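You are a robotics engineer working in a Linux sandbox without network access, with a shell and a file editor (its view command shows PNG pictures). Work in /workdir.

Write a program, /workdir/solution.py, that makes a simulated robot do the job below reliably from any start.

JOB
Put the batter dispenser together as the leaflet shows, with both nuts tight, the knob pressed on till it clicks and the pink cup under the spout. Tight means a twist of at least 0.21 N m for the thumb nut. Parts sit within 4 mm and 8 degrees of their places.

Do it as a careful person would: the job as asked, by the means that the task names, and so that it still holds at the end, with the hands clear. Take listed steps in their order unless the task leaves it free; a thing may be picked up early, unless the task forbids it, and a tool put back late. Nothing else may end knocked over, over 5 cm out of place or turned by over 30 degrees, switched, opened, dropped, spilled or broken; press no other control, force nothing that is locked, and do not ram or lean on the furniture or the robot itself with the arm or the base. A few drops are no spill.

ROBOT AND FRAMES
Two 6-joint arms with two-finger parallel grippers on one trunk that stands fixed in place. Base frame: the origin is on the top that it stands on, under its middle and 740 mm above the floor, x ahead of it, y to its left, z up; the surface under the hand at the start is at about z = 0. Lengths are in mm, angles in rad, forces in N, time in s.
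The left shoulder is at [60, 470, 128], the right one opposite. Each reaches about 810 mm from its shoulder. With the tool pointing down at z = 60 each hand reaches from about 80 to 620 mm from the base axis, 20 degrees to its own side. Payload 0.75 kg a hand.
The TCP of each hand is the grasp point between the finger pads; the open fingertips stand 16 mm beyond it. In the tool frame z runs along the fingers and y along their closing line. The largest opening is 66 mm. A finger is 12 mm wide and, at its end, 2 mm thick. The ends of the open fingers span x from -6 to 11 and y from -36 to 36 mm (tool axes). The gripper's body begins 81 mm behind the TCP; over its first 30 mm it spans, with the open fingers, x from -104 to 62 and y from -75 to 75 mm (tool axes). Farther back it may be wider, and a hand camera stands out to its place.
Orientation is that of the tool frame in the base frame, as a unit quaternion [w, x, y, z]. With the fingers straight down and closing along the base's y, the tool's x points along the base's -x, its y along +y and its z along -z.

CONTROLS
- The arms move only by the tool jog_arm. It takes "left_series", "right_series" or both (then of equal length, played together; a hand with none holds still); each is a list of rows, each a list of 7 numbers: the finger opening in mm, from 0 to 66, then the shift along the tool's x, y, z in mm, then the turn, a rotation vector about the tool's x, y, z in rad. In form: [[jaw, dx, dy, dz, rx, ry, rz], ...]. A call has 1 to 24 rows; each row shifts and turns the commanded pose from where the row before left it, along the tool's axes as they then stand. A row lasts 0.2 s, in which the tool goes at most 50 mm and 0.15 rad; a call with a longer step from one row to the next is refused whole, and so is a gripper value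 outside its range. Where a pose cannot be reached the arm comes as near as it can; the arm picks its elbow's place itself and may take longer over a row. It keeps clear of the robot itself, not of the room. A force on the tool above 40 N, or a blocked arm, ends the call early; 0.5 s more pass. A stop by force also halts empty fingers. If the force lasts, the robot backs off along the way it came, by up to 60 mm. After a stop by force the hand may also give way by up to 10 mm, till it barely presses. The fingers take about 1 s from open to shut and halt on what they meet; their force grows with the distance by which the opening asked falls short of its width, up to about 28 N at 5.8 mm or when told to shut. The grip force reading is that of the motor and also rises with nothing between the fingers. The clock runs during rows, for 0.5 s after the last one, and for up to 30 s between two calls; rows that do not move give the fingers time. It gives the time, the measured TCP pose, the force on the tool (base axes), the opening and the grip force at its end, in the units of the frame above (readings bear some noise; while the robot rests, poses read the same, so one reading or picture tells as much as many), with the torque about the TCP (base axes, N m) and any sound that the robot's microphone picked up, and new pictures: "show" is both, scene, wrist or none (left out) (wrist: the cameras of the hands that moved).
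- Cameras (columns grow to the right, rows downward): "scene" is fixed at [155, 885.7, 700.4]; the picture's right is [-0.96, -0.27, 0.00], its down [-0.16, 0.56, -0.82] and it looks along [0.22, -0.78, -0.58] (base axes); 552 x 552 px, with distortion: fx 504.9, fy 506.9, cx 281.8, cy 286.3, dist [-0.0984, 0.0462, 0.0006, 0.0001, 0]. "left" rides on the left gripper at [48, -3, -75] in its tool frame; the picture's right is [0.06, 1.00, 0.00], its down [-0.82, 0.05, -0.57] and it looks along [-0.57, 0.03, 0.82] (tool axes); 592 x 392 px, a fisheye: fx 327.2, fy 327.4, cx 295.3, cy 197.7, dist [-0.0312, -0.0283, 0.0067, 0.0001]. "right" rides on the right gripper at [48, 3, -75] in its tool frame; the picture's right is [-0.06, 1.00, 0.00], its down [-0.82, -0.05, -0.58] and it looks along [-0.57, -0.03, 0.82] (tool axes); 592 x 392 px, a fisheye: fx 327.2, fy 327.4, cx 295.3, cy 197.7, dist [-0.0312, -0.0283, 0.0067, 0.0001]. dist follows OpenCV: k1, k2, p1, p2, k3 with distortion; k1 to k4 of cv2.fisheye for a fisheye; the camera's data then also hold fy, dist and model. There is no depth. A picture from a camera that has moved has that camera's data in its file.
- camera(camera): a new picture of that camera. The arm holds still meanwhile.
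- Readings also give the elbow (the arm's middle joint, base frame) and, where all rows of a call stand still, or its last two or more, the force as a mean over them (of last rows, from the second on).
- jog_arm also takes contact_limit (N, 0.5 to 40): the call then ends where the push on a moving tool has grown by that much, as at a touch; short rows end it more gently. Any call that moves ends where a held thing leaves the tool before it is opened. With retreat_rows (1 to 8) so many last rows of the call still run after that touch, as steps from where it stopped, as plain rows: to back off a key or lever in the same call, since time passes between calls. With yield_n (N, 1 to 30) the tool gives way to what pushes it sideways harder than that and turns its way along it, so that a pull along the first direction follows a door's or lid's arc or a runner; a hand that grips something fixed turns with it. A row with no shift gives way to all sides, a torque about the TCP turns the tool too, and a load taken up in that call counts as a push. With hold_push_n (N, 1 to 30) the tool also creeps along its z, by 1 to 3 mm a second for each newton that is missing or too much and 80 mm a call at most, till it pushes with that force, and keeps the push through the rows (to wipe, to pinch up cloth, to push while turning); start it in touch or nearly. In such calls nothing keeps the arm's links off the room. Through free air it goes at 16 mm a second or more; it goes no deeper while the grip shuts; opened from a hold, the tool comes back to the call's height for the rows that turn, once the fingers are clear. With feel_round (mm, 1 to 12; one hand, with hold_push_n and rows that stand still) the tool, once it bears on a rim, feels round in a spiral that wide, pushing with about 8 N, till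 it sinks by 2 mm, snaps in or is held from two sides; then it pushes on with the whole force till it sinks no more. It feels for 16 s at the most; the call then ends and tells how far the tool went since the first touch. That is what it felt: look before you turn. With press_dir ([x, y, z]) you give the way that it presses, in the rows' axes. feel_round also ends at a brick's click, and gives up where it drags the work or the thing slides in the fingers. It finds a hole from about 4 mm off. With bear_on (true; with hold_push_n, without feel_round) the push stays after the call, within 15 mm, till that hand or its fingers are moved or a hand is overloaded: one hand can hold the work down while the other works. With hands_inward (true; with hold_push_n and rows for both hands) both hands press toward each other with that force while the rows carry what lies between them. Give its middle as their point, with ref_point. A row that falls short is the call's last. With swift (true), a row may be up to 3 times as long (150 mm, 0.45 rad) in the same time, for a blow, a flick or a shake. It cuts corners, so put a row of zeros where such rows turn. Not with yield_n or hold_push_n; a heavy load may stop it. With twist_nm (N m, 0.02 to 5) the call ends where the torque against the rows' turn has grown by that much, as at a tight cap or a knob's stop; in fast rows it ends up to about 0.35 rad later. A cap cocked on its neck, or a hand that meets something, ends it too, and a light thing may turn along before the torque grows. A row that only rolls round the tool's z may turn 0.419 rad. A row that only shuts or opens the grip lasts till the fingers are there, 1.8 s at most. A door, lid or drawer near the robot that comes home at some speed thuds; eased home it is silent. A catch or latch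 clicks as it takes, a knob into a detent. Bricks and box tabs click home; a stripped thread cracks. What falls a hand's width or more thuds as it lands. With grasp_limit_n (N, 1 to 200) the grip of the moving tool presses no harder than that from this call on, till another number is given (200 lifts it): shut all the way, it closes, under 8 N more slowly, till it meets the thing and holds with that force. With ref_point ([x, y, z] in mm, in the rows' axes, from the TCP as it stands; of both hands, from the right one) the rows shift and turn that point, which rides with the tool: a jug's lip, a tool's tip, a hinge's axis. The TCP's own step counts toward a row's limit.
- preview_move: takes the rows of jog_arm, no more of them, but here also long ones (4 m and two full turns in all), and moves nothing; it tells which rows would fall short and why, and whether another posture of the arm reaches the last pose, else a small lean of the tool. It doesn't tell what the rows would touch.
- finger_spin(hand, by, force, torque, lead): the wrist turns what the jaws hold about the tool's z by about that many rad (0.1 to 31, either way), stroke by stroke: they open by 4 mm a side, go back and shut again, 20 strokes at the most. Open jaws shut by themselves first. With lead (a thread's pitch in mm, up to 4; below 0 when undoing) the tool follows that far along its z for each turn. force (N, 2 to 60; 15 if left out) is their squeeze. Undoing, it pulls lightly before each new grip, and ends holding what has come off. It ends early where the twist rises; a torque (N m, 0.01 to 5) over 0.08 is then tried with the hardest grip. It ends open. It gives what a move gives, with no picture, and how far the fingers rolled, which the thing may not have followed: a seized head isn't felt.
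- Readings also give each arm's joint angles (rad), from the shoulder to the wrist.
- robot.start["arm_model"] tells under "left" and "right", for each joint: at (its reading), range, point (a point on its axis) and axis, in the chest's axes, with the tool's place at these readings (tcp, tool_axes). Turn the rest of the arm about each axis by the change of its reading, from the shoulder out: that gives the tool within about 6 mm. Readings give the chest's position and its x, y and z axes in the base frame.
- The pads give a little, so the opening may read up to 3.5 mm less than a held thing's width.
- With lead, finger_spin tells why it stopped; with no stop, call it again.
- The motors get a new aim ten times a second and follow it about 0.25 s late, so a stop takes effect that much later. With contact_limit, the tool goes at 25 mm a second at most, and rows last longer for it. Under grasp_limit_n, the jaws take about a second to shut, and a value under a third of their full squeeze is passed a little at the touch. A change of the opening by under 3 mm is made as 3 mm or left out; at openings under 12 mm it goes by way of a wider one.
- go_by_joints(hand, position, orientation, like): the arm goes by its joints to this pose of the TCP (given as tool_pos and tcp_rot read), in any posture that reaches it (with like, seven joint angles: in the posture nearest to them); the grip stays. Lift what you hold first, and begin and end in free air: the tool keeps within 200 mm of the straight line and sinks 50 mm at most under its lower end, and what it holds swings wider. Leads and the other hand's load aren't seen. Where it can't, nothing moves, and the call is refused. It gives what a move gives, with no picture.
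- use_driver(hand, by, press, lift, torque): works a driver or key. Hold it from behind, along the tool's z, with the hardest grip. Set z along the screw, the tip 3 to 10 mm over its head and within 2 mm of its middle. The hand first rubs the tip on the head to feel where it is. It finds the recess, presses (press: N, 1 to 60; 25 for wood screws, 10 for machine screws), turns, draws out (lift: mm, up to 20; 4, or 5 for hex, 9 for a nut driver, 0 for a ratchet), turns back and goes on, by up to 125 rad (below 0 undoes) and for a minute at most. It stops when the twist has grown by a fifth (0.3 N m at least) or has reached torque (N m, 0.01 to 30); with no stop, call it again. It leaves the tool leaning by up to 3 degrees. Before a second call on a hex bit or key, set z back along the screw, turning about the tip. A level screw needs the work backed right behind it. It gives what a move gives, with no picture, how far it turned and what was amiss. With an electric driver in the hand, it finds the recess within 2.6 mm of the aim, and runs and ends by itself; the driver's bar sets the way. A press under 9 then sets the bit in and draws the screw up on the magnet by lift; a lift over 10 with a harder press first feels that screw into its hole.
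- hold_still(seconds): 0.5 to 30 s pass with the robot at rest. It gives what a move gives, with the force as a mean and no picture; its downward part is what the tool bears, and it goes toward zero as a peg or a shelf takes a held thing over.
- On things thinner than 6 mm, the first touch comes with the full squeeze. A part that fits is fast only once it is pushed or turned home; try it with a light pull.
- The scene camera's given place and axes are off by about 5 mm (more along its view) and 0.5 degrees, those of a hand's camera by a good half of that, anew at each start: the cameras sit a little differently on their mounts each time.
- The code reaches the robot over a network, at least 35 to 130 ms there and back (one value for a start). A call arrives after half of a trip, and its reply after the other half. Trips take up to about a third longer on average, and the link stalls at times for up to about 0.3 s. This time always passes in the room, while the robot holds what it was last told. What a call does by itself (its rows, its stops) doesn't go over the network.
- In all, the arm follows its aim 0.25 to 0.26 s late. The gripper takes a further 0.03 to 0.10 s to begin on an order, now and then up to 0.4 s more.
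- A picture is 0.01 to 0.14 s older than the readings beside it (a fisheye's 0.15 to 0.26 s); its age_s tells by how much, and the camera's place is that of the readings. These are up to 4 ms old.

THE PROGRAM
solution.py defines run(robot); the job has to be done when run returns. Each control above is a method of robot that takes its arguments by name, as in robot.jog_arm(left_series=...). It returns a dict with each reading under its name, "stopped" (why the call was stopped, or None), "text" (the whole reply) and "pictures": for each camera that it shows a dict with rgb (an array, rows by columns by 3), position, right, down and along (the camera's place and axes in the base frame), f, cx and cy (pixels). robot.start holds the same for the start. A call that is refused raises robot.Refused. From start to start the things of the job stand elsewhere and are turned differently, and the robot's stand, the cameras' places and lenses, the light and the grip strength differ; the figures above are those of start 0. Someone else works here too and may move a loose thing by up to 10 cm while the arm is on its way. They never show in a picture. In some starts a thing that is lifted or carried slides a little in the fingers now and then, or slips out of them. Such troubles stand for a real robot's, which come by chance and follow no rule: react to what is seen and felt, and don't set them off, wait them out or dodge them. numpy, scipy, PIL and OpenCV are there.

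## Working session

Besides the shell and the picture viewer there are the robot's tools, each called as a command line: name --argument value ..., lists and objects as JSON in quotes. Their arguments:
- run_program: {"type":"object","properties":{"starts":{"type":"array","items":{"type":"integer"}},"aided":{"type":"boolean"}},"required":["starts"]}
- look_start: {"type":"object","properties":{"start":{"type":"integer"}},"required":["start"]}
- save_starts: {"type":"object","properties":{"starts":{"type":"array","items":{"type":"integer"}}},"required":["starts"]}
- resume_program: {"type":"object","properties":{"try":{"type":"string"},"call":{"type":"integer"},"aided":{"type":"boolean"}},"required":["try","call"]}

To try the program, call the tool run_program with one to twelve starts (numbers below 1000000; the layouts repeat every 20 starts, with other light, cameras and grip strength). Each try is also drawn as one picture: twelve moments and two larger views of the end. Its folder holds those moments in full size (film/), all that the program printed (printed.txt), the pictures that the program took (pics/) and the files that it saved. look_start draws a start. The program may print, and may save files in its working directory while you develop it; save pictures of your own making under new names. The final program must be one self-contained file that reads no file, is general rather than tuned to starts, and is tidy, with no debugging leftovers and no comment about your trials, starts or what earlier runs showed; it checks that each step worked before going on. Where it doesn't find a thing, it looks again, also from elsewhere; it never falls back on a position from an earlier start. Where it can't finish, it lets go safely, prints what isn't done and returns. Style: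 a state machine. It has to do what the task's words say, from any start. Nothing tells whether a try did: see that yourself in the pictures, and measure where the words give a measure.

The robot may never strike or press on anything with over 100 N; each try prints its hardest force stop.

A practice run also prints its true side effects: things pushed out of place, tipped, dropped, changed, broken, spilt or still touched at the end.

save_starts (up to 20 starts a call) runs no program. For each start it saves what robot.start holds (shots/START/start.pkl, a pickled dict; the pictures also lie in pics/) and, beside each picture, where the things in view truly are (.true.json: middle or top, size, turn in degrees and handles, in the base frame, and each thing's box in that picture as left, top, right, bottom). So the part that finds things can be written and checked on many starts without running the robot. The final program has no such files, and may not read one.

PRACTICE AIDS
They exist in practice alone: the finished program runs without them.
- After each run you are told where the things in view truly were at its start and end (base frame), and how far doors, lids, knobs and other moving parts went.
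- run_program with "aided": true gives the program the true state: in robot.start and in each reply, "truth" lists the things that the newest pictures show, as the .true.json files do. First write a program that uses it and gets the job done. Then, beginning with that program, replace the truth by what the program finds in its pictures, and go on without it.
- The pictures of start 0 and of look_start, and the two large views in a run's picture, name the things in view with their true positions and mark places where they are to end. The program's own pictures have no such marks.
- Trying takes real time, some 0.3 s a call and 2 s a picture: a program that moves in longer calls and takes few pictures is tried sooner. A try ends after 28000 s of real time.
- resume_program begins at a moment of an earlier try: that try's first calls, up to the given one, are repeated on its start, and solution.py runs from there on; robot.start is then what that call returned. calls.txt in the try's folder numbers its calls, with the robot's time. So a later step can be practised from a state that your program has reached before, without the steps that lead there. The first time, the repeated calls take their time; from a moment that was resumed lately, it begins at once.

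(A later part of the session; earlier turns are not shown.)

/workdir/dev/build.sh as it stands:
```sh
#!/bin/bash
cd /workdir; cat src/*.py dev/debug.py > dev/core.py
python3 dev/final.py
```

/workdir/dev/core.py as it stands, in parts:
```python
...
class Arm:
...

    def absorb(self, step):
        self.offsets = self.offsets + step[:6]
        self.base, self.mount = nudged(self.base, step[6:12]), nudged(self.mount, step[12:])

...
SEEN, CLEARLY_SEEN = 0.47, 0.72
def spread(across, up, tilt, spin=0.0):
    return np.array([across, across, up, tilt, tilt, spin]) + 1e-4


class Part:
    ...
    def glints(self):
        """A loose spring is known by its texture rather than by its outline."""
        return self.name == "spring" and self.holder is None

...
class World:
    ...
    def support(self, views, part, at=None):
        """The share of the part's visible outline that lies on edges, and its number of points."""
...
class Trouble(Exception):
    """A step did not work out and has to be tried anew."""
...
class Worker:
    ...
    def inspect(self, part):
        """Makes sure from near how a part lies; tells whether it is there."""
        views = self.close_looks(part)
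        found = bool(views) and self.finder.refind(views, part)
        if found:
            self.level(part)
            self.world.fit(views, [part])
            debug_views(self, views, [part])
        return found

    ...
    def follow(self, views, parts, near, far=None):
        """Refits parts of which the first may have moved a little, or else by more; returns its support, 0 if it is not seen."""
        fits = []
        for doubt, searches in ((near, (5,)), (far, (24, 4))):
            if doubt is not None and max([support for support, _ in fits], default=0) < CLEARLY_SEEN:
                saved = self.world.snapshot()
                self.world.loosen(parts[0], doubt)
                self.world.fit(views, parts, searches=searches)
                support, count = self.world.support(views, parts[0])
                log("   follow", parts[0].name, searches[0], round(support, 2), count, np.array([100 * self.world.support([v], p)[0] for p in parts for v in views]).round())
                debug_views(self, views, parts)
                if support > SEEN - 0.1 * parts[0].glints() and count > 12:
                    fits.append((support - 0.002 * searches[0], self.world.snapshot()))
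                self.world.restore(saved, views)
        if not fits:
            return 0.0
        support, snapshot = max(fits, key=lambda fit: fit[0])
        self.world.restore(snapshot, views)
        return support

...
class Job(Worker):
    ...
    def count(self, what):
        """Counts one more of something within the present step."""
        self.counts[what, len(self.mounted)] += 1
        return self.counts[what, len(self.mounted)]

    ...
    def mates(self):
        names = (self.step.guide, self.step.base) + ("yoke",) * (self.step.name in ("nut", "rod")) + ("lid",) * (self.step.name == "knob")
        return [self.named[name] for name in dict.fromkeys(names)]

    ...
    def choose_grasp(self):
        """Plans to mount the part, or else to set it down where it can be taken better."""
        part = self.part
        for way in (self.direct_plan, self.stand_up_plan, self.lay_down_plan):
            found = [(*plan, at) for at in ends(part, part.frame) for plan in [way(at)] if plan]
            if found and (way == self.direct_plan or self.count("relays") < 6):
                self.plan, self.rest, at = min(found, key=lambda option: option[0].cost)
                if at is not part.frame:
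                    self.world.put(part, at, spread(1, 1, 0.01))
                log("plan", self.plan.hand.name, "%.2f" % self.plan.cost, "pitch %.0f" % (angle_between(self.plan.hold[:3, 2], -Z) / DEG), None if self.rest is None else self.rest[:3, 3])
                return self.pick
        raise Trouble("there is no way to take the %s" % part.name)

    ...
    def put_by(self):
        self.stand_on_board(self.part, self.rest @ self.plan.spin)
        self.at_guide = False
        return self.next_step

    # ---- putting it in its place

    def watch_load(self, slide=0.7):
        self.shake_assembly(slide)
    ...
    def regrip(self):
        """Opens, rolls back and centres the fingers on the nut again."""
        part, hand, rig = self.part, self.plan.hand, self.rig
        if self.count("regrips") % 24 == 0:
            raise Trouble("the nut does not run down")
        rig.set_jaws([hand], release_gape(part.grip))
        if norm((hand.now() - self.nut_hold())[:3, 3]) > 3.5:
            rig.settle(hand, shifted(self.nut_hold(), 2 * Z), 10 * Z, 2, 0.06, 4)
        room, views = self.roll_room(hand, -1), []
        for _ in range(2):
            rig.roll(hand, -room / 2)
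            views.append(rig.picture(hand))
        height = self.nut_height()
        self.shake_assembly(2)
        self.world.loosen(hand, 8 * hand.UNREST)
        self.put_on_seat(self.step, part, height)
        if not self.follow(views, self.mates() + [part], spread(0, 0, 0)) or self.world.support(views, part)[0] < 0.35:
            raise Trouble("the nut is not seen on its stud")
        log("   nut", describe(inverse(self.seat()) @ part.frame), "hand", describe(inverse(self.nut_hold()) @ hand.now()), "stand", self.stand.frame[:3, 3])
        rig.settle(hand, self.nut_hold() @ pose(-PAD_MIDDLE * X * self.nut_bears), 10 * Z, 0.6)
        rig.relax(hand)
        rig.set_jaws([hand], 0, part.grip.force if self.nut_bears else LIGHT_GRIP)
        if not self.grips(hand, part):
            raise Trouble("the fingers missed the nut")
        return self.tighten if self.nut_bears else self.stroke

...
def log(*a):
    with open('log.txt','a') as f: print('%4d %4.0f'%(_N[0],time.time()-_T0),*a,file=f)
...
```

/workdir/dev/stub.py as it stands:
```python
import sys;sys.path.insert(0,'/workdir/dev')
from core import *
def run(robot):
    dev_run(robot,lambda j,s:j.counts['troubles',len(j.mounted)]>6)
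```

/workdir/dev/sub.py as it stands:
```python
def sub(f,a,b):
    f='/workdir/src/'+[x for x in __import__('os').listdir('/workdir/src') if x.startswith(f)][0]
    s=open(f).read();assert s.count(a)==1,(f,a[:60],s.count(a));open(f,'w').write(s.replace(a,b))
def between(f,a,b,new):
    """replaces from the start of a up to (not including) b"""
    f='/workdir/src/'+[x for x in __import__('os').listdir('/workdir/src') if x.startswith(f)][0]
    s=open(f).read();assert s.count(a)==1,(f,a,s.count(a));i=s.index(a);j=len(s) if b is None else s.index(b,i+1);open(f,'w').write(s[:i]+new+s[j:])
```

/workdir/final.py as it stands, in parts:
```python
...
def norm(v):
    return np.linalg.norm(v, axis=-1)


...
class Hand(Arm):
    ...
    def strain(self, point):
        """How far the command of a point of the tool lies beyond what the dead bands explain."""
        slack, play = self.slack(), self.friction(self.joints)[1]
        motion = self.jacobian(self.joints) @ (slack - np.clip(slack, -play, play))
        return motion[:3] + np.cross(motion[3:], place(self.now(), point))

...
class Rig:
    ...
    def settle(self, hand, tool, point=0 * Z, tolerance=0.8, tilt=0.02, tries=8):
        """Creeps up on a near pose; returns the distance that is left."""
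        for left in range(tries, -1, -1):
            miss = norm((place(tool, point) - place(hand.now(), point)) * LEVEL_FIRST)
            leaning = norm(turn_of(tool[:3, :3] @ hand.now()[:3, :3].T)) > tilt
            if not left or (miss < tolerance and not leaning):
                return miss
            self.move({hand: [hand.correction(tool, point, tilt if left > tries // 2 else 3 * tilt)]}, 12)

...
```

```bash
cd /workdir; cat > /tmp/e2.py <<'E'
exec(open('/workdir/dev/sub.py').read())
sub('60','''    def absorb(self, step):''','''    def least_support(self):
        """How much of its outline has to lie on edges where it is expected; a black nut and a loose spring show less."""
        return SEEN - 0.09 * (self.name == "nut" or self.glints())

    def absorb(self, step):''')
sub('86','support > SEEN - 0.1 * parts[0].glints() and','support > parts[0].least_support() and')
sub('90','''            if found and (way == self.direct_plan or self.count("relays") < 6):''','''            if found:''')
sub('90','''        self.at_guide = False
        return self.next_step

    # ---- putting''','''        self.at_guide = False
        if self.count("relays") > 8:
            raise Trouble("the %s does not stay as it is put" % self.part.name)
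        return self.next_step

    # ---- putting''')
sub('90','''        if not self.follow(views, self.mates() + [part], spread(0, 0, 0)) or self.world.support(views, part)[0] < 0.35:''','''        if not self.follow(views, self.mates() + [part], spread(0, 0, 0)) or self.world.support(views, part)[0] < 0.35:''')
E
python3 /tmp/e2.py; dev/build.sh; grep -c TROUBLE runs/03[4-9]_*/log.txt | tr '\n' ' '; echo; grep -h TROUBLE runs/03[5-9]_*/log.txt | cut -c11-90 | sed 's/row [0-9]*//' | sort | uniq -c | sort -rn; grep -l "yoke does not go on" runs/0*/log.txt; cat runs/040_start198/printed.txt runs/040_start193/printed.txt
```

```text
unused []
undefined set()
2488 lines; longest 151
runs/034_start101/log.txt:4 runs/034_start102/log.txt:4 runs/034_start104/log.txt:3 runs/034_start108/log.txt:7 runs/034_start109/log.txt:4 runs/034_start112/log.txt:6 runs/034_start113/log.txt:4 runs/034_start119/log.txt:6 runs/035_start112/log.txt:0 runs/036_start121/log.txt:0 runs/036_start122/log.txt:8 runs/036_start127/log.txt:1 runs/036_start128/log.txt:2 runs/036_start129/log.txt:1 runs/036_start132/log.txt:0 runs/036_start133/log.txt:0 runs/036_start139/log.txt:6 runs/037_start140/log.txt:2 runs/037_start143/log.txt:0 runs/037_start144/log.txt:1 runs/037_start145/log.txt:2 runs/037_start146/log.txt:1 runs/037_start150/log.txt:7 runs/037_start151/log.txt:7 runs/037_start154/log.txt:7 runs/038_start170/log.txt:7 runs/038_start171/log.txt:0 runs/038_start173/log.txt:8 runs/038_start174/log.txt:0 runs/038_start175/log.txt:0 runs/038_start176/log.txt:8 runs/038_start177/log.txt:0 runs/038_start178/log.txt:0 runs/039_start170/log.txt:1 
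     14 TROUBLE there is no way to take the nut 
     10 TROUBLE the nut does not go on
      6 TROUBLE there is no way to take the spring
      6 TROUBLE the spring does not go on
      5 TROUBLE the nut is not in sight 
      3 TROUBLE the nut is not where it was
      3 TROUBLE a pose is out of reach
      2 TROUBLE the yoke does not go on
      2 TROUBLE the nut is not where it was 
      2 TROUBLE a turn was stopped: stopped in  (left hand): the held thing left th
      2 TROUBLE a move was stopped: stopped in  (left hand): the force on the tool 
      1 TROUBLE the yoke does not go on 
      1 TROUBLE the stand does not come along
      1 TROUBLE the spring has slipped
      1 TROUBLE the rod does not go on
      1 TROUBLE the nut is not seen on its stud 
      1 TROUBLE the nut is not seen on its stud
      1 TROUBLE the nut is not in sight
      1 TROUBLE the nut has slipped 
      1 TROUBLE the cup is not in sight
      1 TROUBLE no free route for the right hand
      1 TROUBLE a turn was stopped: stopped in  (right hand): the held thing left t
      1 TROUBLE a move was stopped: stopped in  (right hand): the held thing left 
      1 TROUBLE a move was stopped: stopped in  (left hand): the held thing left th
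      1 TROUBLE a move was stopped: None
runs/027_start51/log.txt
runs/033_start80/log.txt
runs/034_start119/log.txt
runs/036_start128/log.txt
runs/037_start146/log.txt
runs/038_start176/log.txt
Trouble in insert: the yoke does not go on
Trouble in insert: the yoke does not go on
Trouble in pick: a move was stopped: stopped in row 3 (left hand): the force on the tool passed its limit at 41 N (the readings are from after the stop); the commanded pose is now the measured one
Trouble in check: the nut is not seen on its seat
The dispenser is put together.
Trouble in clear_site: the cup is not where it was
Trouble in tighten: a turn was stopped: stopped in row 3 (left hand): the held thing left the tool; the commanded pose is now the measured one
Trouble in stroke: a turn was stopped: stopped in row 4 (right hand): the held thing left the tool; the commanded pose is now the measured one
Trouble in pick: the funnel has slipped
The dispenser is put together.
```

```bash
cd /workdir; for r in 036_start128 037_start146 038_start176; do echo == $r; n=$(grep -n "yoke does not go on" runs/$r/log.txt | head -1 | cut -d: -f1); sed -n "$((n-24)),$((n+40))p" runs/$r/log.txt | cut -c1-170 | grep -v "      yoke bonus"; done
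```

```text
== 036_start128
 220  424 STATE assess the yoke on the posts
 220  424 STATE choose_grasp the yoke on the posts
 220  424 plan left 0.27 pitch 0 None
 220  424 STATE pick the yoke on the posts
 223  428    follow yoke 5 0.92 481 [92.]
 227  430    follow yoke 5 0.91 529 [91.]
 231  434    grip opening 13.3
 233  437    follow yoke 5 0.95 415 [95.]
 233  437    in hand [-0.2 52.9 13.4] [  0.  179.5   0.7] deg
 233  437 STATE approach the yoke on the posts
 237  445    follow yoke 5 0.93 852 [93. 92. 96. 83.]
 237  445    in hand [-0.  53.  13.4] [  0.1 179.4   0.9] deg
 242  450    lined up miss 0.41 [ 0.2 -0.3  0.6] [-0.2 -0.3  0.1] deg
 244  452    follow yoke 5 0.92 857 [91. 92. 96. 87.]
 244  452    in hand [ 0.1 53.  13.2] [  0.2 179.1   0.6] deg
 252  459    lined up miss 0.47 [ 0.2  0.3 -0.9] [0.  0.3 0.3] deg
 252  459 STATE insert the yoke on the posts
 252  459      lower h 22.1 push 1.8 off [ 0. -0.] [ 1.9 -3.1  2. ]
 253  460      lower h 20.3 push 2.6 off [-0.2  0.3] [-1.1  2.4 -0.4]
 254  461      lower h 19.9 push 4.7 off [-0.4  0.3] [-0.5  1.8  2.3]
 256  463    follow yoke 5 0.88 852 [92. 85. 96. 90.]
 256  463    in hand [ 0.2 53.1 13.1] [  0.6 178.8   0.5] deg
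 256  463    seating [ 1.1 19.7  0.4]
 256  463 TROUBLE the yoke does not go on
 256  463 STATE recover the yoke on the posts
 260  471 STATE approach the yoke on the posts
 264  476    follow yoke 5 0.92 822 [92. 93. 96. 85.]
 264  476    in hand [ 0.2 53.  12.8] [  0.6 178.5   0.5] deg
 265  477    lined up miss 0.45 [-0.4  0.1 -0.2] [-0.5  0.6  0.2] deg
 267  479    follow yoke 5 0.92 823 [90. 94. 96. 85.]
 267  479    in hand [ 0.2 53.1 12.9] [  0.5 178.4   0.4] deg
 270  482    lined up miss 0.40 [-0.2  0.2 -0.7] [-0.1 -0.2 -0. ] deg
 270  482 STATE insert the yoke on the posts
 270  482      lower h 22.3 push -0.4 off [0. 0.] [  4.5 -10.6   2.9]
 271  482      lower h 18.2 push 0.0 off [-0.4 -0.2] [-1.9  3.9 -1.3]
 272  483      lower h 15.7 push 1.6 off [0.  0.1] [-0.9  3.2 -1.4]
 273  484      lower h 12.3 push 1.3 off [ 0.1 -0.1] [-0.8  3.3 -0.5]
 274  485      lower h 9.5 push 1.8 off [ 0.3 -0.5] [-1.8  3.6 -0.2]
 275  486      lower h 7.0 push 2.5 off [ 0.3 -0.5] [-1.3  1.   0.5]
 277  488    follow yoke 5 0.93 811 [93. 93. 96. 82.]
 277  488    in hand [ 0.3 53.2 13. ] [  0.8 178.5   0.4] deg
 277  488    seating [0.6 6.5 1.8]
 277  488 STATE release the yoke on the posts
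 279  490 STATE check the yoke on the posts
 281  492    TRUTH dispenser stand [315.0, -12.0, 103.0] -110.0 0 [12.0, 193.0]
 281  492    TRUTH funnel yoke [315.0, -12.0, 176.0] -110.0 0 [172.0, 180.0]
 281  492    follow yoke 5 0.94 898 [94. 93. 80. 85.]
 281  492 check yoke 0.93 [0.1 0.1 0. ]
 281  492 STATE step_done the yoke on the posts
== 037_start146
 152  328 STATE choose_grasp the yoke on the posts
 152  329 plan left 0.29 pitch 0 None
 152  329 STATE pick the yoke on the posts
 155  332    follow yoke 5 0.92 505 [92.]
 158  334    follow yoke 5 0.91 553 [91.]
 163  338    grip opening 13.3
 165  340    follow yoke 5 0.95 401 [95.]
 165  340    in hand [-0.3 53.2 13.2] [ -0.6 179.2   0.6] deg
 165  340 STATE approach the yoke on the posts
 169  347    follow yoke 5 0.95 834 [96. 95. 99. 70.]
 169  347    in hand [-0.2 53.2 13.3] [ -0.7 179.    0.8] deg
 179  355    lined up [-0.5 -0.5 -0. ] [-0.1  0.  -0. ] deg
 181  359    follow yoke 5 0.94 829 [ 96.  92. 100.  87.]
 181  359    in hand [ 0.1 53.3 13.2] [ -0.4 179.    0.7] deg
 184  362    lined up [ 0.4  0.1 -0.1] [ 0.1 -0.2 -0. ] deg
 184  362 STATE insert the yoke on the posts
 184  362      lower h 22.9 push -0.0 off [ 0. -0.] [  5.8 -10.7   2.5]
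 185  362      lower h 20.2 push 1.5 off [0.3 0.2] [-5.4  9.9 -4.2]
 186  363      lower h 19.2 push 3.2 off [ 0.3 -0.2] [ 0.  -1.   6.9]
 187  364      lower h 18.7 push 3.7 off [ 0.2 -0.1] [-4.9  8.4 -1.7]
 188  365      lower h 18.5 push 4.9 off [ 0.2 -0.2] [-0.5 -0.7  6.7]
 190  367    follow yoke 5 0.94 818 [93. 94. 95. 85.]
 190  367    in hand [ 0.4 53.3 11.9] [  0.1 178.5  -1.3] deg
 190  367    seating [ 1.5 19.8  1.2]
 190  367 TROUBLE the yoke does not go on
 190  367 STATE recover the yoke on the posts
 194  373 STATE try_again the yoke on the posts
 194  373 STATE put_down the yoke on the posts
 196  377    follow yoke 5 0.95 395 [ 95. 100.]
 199  379      lower h 4.1 push -0.9 off [-0.5  0.8] [-3.2  2.6  0. ]
 200  380      lower h 1.6 push -0.2 off [0.5 0.4] [-4.5  3.2 -0.5]
 201  380      lower h 0.8 push 1.7 off [ 1.  -0.1] [-4.5  2.7  4.5]
 202  382      lower h 0.5 push 3.3 off [ 1.4 -0.7] [-6.   4.   8.3]
 203  383      lower h -0.7 push 4.6 off [ 1.4 -1. ] [-4.7  4.4 10.9]
 204  384      lower h -3.0 push 0.9 off [ 1.4 -1.4] [-5.7  5.2 11.6]
 206  386 STATE survey the yoke on the posts
 234  412    board [367.7  27.6  -0.1] [-0.  -0.  -0.1] deg (np.float64(0.8764601769911504), 2825)
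 234  414    follow stand 5 0.82 3891 [76. 74. 88. 82. 96. 85. 79. 85. 84. 76. 92. 89. 52. 64. 68. 73.  0. 47. 49. 67. 70. 73.  0. 55. 94. 87. 87. 90. 96. 91. 92. 82. 85.
 234  418 STATE next_step the yoke on the posts
 238  423 STATE assess the yoke on the posts
 238  423 STATE choose_grasp the yoke on the posts
 238  424 plan left 0.27 pitch 0 None
 238  424 STATE pick the yoke on the posts
 240  426    follow yoke 5 0.93 504 [93.]
== 038_start176
 140  301 STATE pick the yoke on the posts
 143  303    follow yoke 5 0.92 477 [92.]
 147  305    follow yoke 5 0.9 527 [90.]
 151  308    grip opening 13.2
 153  310    follow yoke 5 0.92 428 [92.]
 153  310    in hand [ 0.4 53.4 13. ] [  0.4 179.6   0.1] deg
 153  310 STATE approach the yoke on the posts
 158  318    follow yoke 5 0.9 857 [93. 87. 77. 83.]
 158  318    in hand [ 0.8 53.5 13. ] [  0.1 179.4   0.6] deg
 162  321    lined up [-0.2 -0.9  0.2] [-0.1  0.1  0.1] deg
 164  323    follow yoke 5 0.89 848 [92. 86. 68. 82.]
 164  323    in hand [ 0.9 53.6 13. ] [  0.4 179.4   0.6] deg
 173  330    lined up [ 0.3  0.2 -0.5] [ 0.  -0.2 -0.2] deg
 173  330 STATE insert the yoke on the posts
 173  330      lower h 22.5 push -2.6 off [ 0. -0.] [-4.   8.8 -4.6]
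 174  330      lower h 22.2 push 0.4 off [ 0.1 -0.1] [-2.6  4.9 -3. ]
 175  331      lower h 19.4 push -0.7 off [ 0.2 -0.3] [-3.5  8.8 -2. ]
 176  333      lower h 18.9 push 2.2 off [ 0.2 -0.2] [-5.1  8.9 -0.8]
 177  334      lower h 17.9 push 3.8 off [ 0.2 -0.2] [-2.4  4.7  4.4]
 178  335      lower h 17.2 push 4.6 off [ 0.1 -0.3] [-3.3  5.4  3.1]
 179  336      lower h 16.8 push 5.7 off [ 0.1 -0.3] [-1.9  2.5  6.1]
 181  337    follow yoke 5 0.9 842 [88. 93. 61. 83.]
 181  337    in hand [ 1.5 53.6 10.4] [  1.  178.9  -3.5] deg
 181  338    seating [ 0.2 19.   2.2]
 181  338 TROUBLE the yoke does not go on 
 181  338 STATE recover the yoke on the posts
 185  343 STATE try_again the yoke on the posts
 185  343 STATE put_down the yoke on the posts
 187  347    follow yoke 5 0.87 430 [87. 31.]
 190  349      lower h 3.8 push -0.9 off [-0.9  0.3] [-3.7  3.1 -1.1]
 191  350      lower h 1.1 push -0.1 off [ 0.3 -0.2] [-3.8  3.1  0.8]
 192  351      lower h 0.6 push 2.1 off [ 0.7 -0.3] [-4.5  2.7  5.3]
 193  352      lower h -0.1 push 3.5 off [ 0.9 -0.8] [-6.9  2.1  8.8]
 194  353      lower h -3.3 push 0.5 off [ 1.1 -0.9] [-4.9  2.9  7.1]
 196  356 STATE survey the yoke on the posts
 224  384    board [365.9  26.8  -0.1] [ 0.  -0.  -0.1] deg (np.float64(0.8223126483553747), 2949)
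 224  386    follow stand 5 0.79 3725 [76. 84. 78. 73. 91. 79. 77. 76. 77. 86. 57. 83. 54. 69. 70. 74.  0. 58. 48. 62. 64. 63.  0. 47. 74. 86. 79. 86. 91. 89. 86. 89. 83.
 224  390 STATE next_step the yoke on the posts
 228  397 STATE assess the yoke on the posts
 228  397 STATE choose_grasp the yoke on the posts
 228  397 plan left 0.29 pitch 0 None
 228  397 STATE pick the yoke on the posts
 230  399    follow yoke 5 0.93 480 [93.]
 235  401    follow yoke 5 0.87 520 [87.]
```

```bash
cd /workdir; for f in $(grep -l "force on the tool passed" runs/03[4-9]*/log.txt); do echo == $f; grep -n -B9 -A3 "TROUBLE.*force on the tool passed" $f | cut -c1-200| grep -v bonus; done; grep -n "" runs/040_start198/calls.txt | awk '{print $0}' | grep -v -E "jog_arm$|camera$" | head
```

```text
== runs/034_start108/log.txt
580- 692 1000 STATE assess the spring over the rod
581- 692 1000 STATE choose_grasp the spring over the rod
582- 692 1002 plan right 0.60 pitch 30 None
583- 692 1002 STATE pick the spring over the rod
584- 696 1007    follow spring 5 0.57 101 [57.]
585- 696 1007    follow spring 24 0.6 101 [60.]
586- 699 1009    follow spring 5 0.67 117 [67.]
587- 699 1009    follow spring 24 0.62 117 [62.]
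588- 705 1015   <jog_arm> stopped in row 3 (right hand): the force on the tool passed its limit at 45 N (the readings are from after the stop); the commanded pose is now the measured one stops so far:
589: 705 1015 TROUBLE a move was stopped: stopped in row 3 (right hand): the force on the tool passed its limit at 45 N (the readings are from after the stop); the commanded pose is now the measured o
590- 705 1015 STATE recover the spring over the rod
591- 706 1016   <jog_arm> None stops so far: 1, the hardest at 45 N
592- 707 1017   <jog_arm> None stops so far: 1, the hardest at 45 N
--
632- 745 1064   <jog_arm> None stops so far: 1, the hardest at 45 N
633- 746 1064    follow spring 5 0.58 117 [58.]
634- 746 1064    follow spring 24 0.62 117 [62.]
635- 747 1065   <jog_arm> None stops so far: 1, the hardest at 45 N
636- 748 1066   <jog_arm> None stops so far: 1, the hardest at 45 N
637- 749 1067   <jog_arm> None stops so far: 1, the hardest at 45 N
638- 750 1068   <jog_arm> None stops so far: 1, the hardest at 45 N
639- 751 1070   <jog_arm> None stops so far: 1, the hardest at 45 N
640- 752 1071   <jog_arm> stopped in row 4 (right hand): the force on the tool passed its limit at 46 N (the readings are from after the stop); the commanded pose is now the measured one stops so far:
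641: 752 1071 TROUBLE a move was stopped: stopped in row 4 (right hand): the force on the tool passed its limit at 46 N (the readings are from after the stop); the commanded pose is now the measured o
642- 752 1071 STATE recover the spring over the rod
643- 753 1072   <jog_arm> None stops so far: 2, the hardest at 46 N
644- 754 1073   <jog_arm> None stops so far: 2, the hardest at 46 N
--
682- 788 1116   <jog_arm> None stops so far: 2, the hardest at 46 N
683- 789 1117    follow spring 5 0.59 114 [59.]
684- 789 1117    follow spring 24 0.61 114 [61.]
685- 790 1118   <jog_arm> None stops so far: 2, the hardest at 46 N
686- 791 1118   <jog_arm> None stops so far: 2, the hardest at 46 N
687- 792 1119   <jog_arm> None stops so far: 2, the hardest at 46 N
688- 793 1120   <jog_arm> None stops so far: 2, the hardest at 46 N
689- 794 1122   <jog_arm> None stops so far: 2, the hardest at 46 N
690- 795 1123   <jog_arm> stopped in row 3 (right hand): the force on the tool passed its limit at 44 N (the readings are from after the stop); the commanded pose is now the measured one stops so far:
691: 795 1123 TROUBLE a move was stopped: stopped in row 3 (right hand): the force on the tool passed its limit at 44 N (the readings are from after the stop); the commanded pose is now the measured o
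692- 795 1123 STATE recover the spring over the rod
693- 796 1124   <jog_arm> None stops so far: 3, the hardest at 46 N
694- 797 1125   <jog_arm> None stops so far: 3, the hardest at 46 N
--
734- 834 1167   <jog_arm> None stops so far: 3, the hardest at 46 N
735- 835 1168   <jog_arm> None stops so far: 3, the hardest at 46 N
736- 836 1168   <jog_arm> None stops so far: 3, the hardest at 46 N
737- 837 1169    follow spring 5 0.66 116 [66.]
738- 837 1169    follow spring 24 0.69 114 [69.]
739- 838 1170   <jog_arm> None stops so far: 3, the hardest at 46 N
740- 839 1170   <jog_arm> None stops so far: 3, the hardest at 46 N
741- 840 1172   <jog_arm> None stops so far: 3, the hardest at 46 N
742- 841 1173   <jog_arm> stopped in row 4 (right hand): the force on the tool passed its limit at 41 N (the readings are from after the stop); the commanded pose is now the measured one stops so far:
743: 841 1173 TROUBLE a move was stopped: stopped in row 4 (right hand): the force on the tool passed its limit at 41 N (the readings are from after the stop); the commanded pose is now the measured o
744- 841 1173 STATE recover the spring over the rod
== runs/034_start112/log.txt
339- 444  684 STATE assess the second nut tight
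340- 444  684 STATE choose_grasp the second nut tight
341- 444  685 plan left 0.41 pitch 15 [138.9  42.9   0. ]
342- 444  685 STATE pick the second nut tight
343- 448  689    follow nut 5 0.59 105 [59.]
344- 448  689    follow nut 24 0.65 105 [65.]
345- 452  691    follow nut 5 0.84 155 [84.]
346- 456  694   <jog_arm> stopped in row 4 (left hand): the force on the tool passed its limit at 40 N (the readings are from after the stop); the commanded pose is now the measured one stops so far: 
347: 456  694 TROUBLE a move was stopped: stopped in row 4 (left hand): the force on the tool passed its limit at 40 N (the readings are from after the stop); the commanded pose is now the measured on
348- 456  694 STATE recover the second nut tight
349- 457  695   <jog_arm> None stops so far: 1, the hardest at 40 N
350- 458  695   <jog_arm> None stops so far: 1, the hardest at 40 N
--
395- 496  738   <jog_arm> None stops so far: 1, the hardest at 40 N
396- 497  739   <jog_arm> None stops so far: 1, the hardest at 40 N
397- 498  739   <jog_arm> None stops so far: 1, the hardest at 40 N
398- 499  740    follow nut 5 0.72 160 [72.]
399- 499  740    follow nut 24 0.72 160 [72.]
400- 500  740   <jog_arm> None stops so far: 1, the hardest at 40 N
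401- 501  741   <jog_arm> None stops so far: 1, the hardest at 40 N
402- 502  742   <jog_arm> None stops so far: 1, the hardest at 40 N
403- 503  743   <jog_arm> stopped in row 4 (left hand): the force on the tool passed its limit at 41 N (the readings are from after the stop); the commanded pose is now the measured one stops so far: 
404: 503  743 TROUBLE a move was stopped: stopped in row 4 (left hand): the force on the tool passed its limit at 41 N (the readings are from after the stop); the commanded pose is now the measured on
405- 503  743 STATE recover the second nut tight
406- 504  745   <jog_arm> None stops so far: 2, the hardest at 41 N
407- 505  745   <jog_arm> None stops so far: 2, the hardest at 41 N
--
444- 538  785    follow nut 24 0.72 103 [72.]
445- 539  785   <jog_arm> None stops so far: 2, the hardest at 41 N
446- 540  786   <jog_arm> None stops so far: 2, the hardest at 41 N
447- 541  786   <jog_arm> None stops so far: 2, the hardest at 41 N
448- 542  787    follow nut 5 0.81 157 [81.]
449- 543  788   <jog_arm> None stops so far: 2, the hardest at 41 N
450- 544  788   <jog_arm> None stops so far: 2, the hardest at 41 N
451- 545  789   <jog_arm> None stops so far: 2, the hardest at 41 N
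452- 546  791   <jog_arm> stopped in row 4 (left hand): the force on the tool passed its limit at 40 N (the readings are from after the stop); the commanded pose is now the measured one stops so far: 
453: 546  791 TROUBLE a move was stopped: stopped in row 4 (left hand): the force on the tool passed its limit at 40 N (the readings are from after the stop); the commanded pose is now the measured on
454- 546  791 STATE recover the second nut tight
455- 547  792   <jog_arm> None stops so far: 3, the hardest at 41 N
456- 548  793   <jog_arm> None stops so far: 3, the hardest at 41 N
--
491- 587  836   <jog_arm> None stops so far: 3, the hardest at 41 N
492- 588  836   <jog_arm> None stops so far: 3, the hardest at 41 N
493- 589  837   <jog_arm> None stops so far: 3, the hardest at 41 N
494- 590  837    follow nut 5 0.77 158 [77.]
495- 591  838   <jog_arm> None stops so far: 3, the hardest at 41 N
496- 592  838   <jog_arm> None stops so far: 3, the hardest at 41 N
497- 593  839   <jog_arm> None stops so far: 3, the hardest at 41 N
498- 594  840   <jog_arm> None stops so far: 3, the hardest at 41 N
499- 595  841   <jog_arm> stopped in row 4 (left hand): the force on the tool passed its limit at 45 N (the readings are from after the stop); the commanded pose is now the measured one stops so far: 
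500: 595  841 TROUBLE a move was stopped: stopped in row 4 (left hand): the force on the tool passed its limit at 45 N (the readings are from after the stop); the commanded pose is now the measured on
501- 595  841 STATE recover the second nut tight
== runs/037_start150/log.txt
464- 497  952 STATE approach the first nut tight
465- 501  957    follow nut 5 0.7 162 [70. 69. 78. 73. 92. 92.]
466- 501  957    follow nut 24 0.7 162 [70. 69. 77. 73. 92. 93.]
467- 501  957    in hand [ 0.9 -0.1 16.1] [ -68.  -164.1   -0.5] deg
468- 504  961    lined up [-0.3 -0.1 -0.2] [-0.1 -0.3  0.1] deg
469- 506  963    follow nut 5 0.64 159 [68. 50. 82. 66. 95. 93.]
470- 506  964    follow nut 24 0.74 158 [74. 75. 82. 66. 95. 93.]
471- 506  964    in hand [ 1.6 -0.4 15.3] [ -67.6 -163.3   -1.4] deg
472- 516  984   <jog_arm> stopped in row 3 (left hand): the force on the tool passed its limit at 42 N (the readings are from after the stop); the commanded pose is now the measured one stops so far: 
473: 516  984 TROUBLE a move was stopped: stopped in row 3 (left hand): the force on the tool passed its limit at 42 N (the readings are from after the stop); the commanded pose is now the measured on
474- 516  984 STATE recover the first nut tight
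== runs/037_start151/log.txt
380- 395  712 STATE try_again the first nut tight
381- 395  712 STATE put_down the first nut tight
382- 397  724    follow nut 5 0.58 128 [58. 85.]
383- 397  724    follow nut 24 0.74 126 [74. 81.]
384- 400  728      lower h 4.2 push -0.8 off [-1.2  0.1] [-0.2  0.7 -2.9]
385- 401  729      lower h 1.8 push -0.2 off [ 1.2 -0.7] [-1.7  2.6  0.1]
386- 402  731      lower h 0.8 push 1.3 off [ 0.8 -0.5] [-1.1  7.2  5.9]
387- 403  731      lower h 0.6 push 3.8 off [ 0.9 -0.7] [-2.1 10.7 14.5]
388- 404  732   <jog_arm> stopped in row 1 (left hand): the force on the tool passed its limit at 45 N (the readings are from after the stop); the commanded pose is now the measured one stops so far: 
389: 404  732 TROUBLE a move was stopped: stopped in row 1 (left hand): the force on the tool passed its limit at 45 N (the readings are from after the stop); the commanded pose is now the measured on
390- 404  732 STATE recover the first nut tight
391- 405  735   <jog_arm> None stops so far: 1, the hardest at 45 N
392- 406  737   <jog_arm> None stops so far: 1, the hardest at 45 N
```

View /workdir/runs/040_start198/film.png

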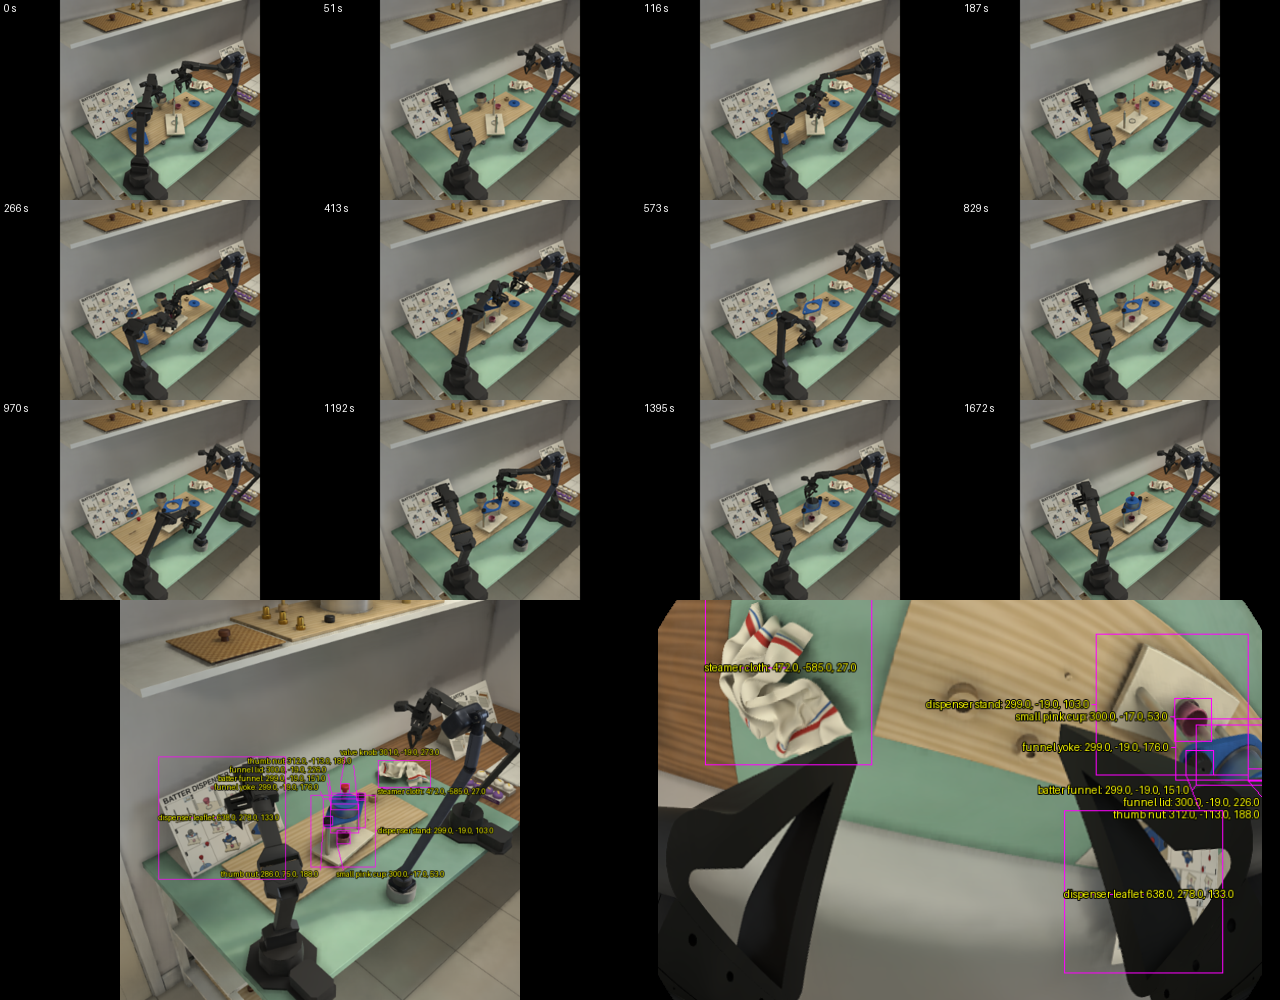

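```bash
cd /workdir; cat > /tmp/e3.py <<'E'
exec(open('/workdir/dev/sub.py').read())
sub('70','''        """Creeps up on a near pose; returns the distance that is left."""''','''        """Creeps up on a near pose, unless something holds the hand back; returns the distance that is left."""''')
sub('70','''            if not left or (miss < tolerance and not leaning):
''','''            log("     STRAIN", hand.strain(point), left, tries) if norm(hand.strain(point)) > 4.5 else None
            if not left or (miss < tolerance and not leaning) or (left < tries - 1 and norm(hand.strain(point)) > 7):
''')
E
python3 /tmp/e3.py; dev/build.sh; cat dev/final.py; cp dev/stub.py solution.py; cp final.py /tmp/final_040b.py
```

```text
unused []
undefined set()
2488 lines; longest 151
"""writes /workdir/final.py: src/*.py without the logging lines, and lists names that are unused or undefined"""
import glob,re,ast,builtins,collections
text=''.join(open(f).read() for f in sorted(glob.glob('/workdir/src/*.py')))
lines=[l for l in text.split('\n') if not re.match(r'\s*(log|debug_views|truth_line)\(',l)]
text='\n'.join(lines);text=re.sub(r'\n{4,}','\n\n\n',text).rstrip()+'\n'
tree=ast.parse(text);open('/workdir/final.py','w').write(text)
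used=collections.Counter(re.findall(r'[A-Za-z_]\w*',text))
defs={n.name for n in ast.walk(tree) if isinstance(n,(ast.FunctionDef,ast.ClassDef))}|{n.id for n in ast.walk(tree) if isinstance(n,ast.Name) and isinstance(n.ctx,ast.Store)}|{n.attr for n in ast.walk(tree) if isinstance(n,ast.Attribute) and isinstance(n.ctx,ast.Store)}
args={n.arg for n in ast.walk(tree) if isinstance(n,ast.arg)};imps={(a.asname or a.name) for n in ast.walk(tree) if isinstance(n,(ast.Import,ast.ImportFrom)) for a in n.names}|{n.name for n in ast.walk(tree) if isinstance(n,ast.ExceptHandler)}
print('unused',[d for d in defs|args|imps if d and used[d]<2 and not d.startswith('__')])
print('undefined',{n.id for n in ast.walk(tree) if isinstance(n,ast.Name) and isinstance(n.ctx,ast.Load)}-defs-args-imps-set(dir(builtins)))
for f in ast.walk(tree):
    if isinstance(f,ast.FunctionDef):
        st={n.id for n in ast.walk(f) if isinstance(n,ast.Name) and isinstance(n.ctx,ast.Store)}-{n.id for n in ast.walk(f) if isinstance(n,ast.Name) and isinstance(n.ctx,ast.Load)}-{'_'}
        if st: print('unused local',f.name,st)
print(len(lines),'lines; longest',max(map(len,lines)))
```

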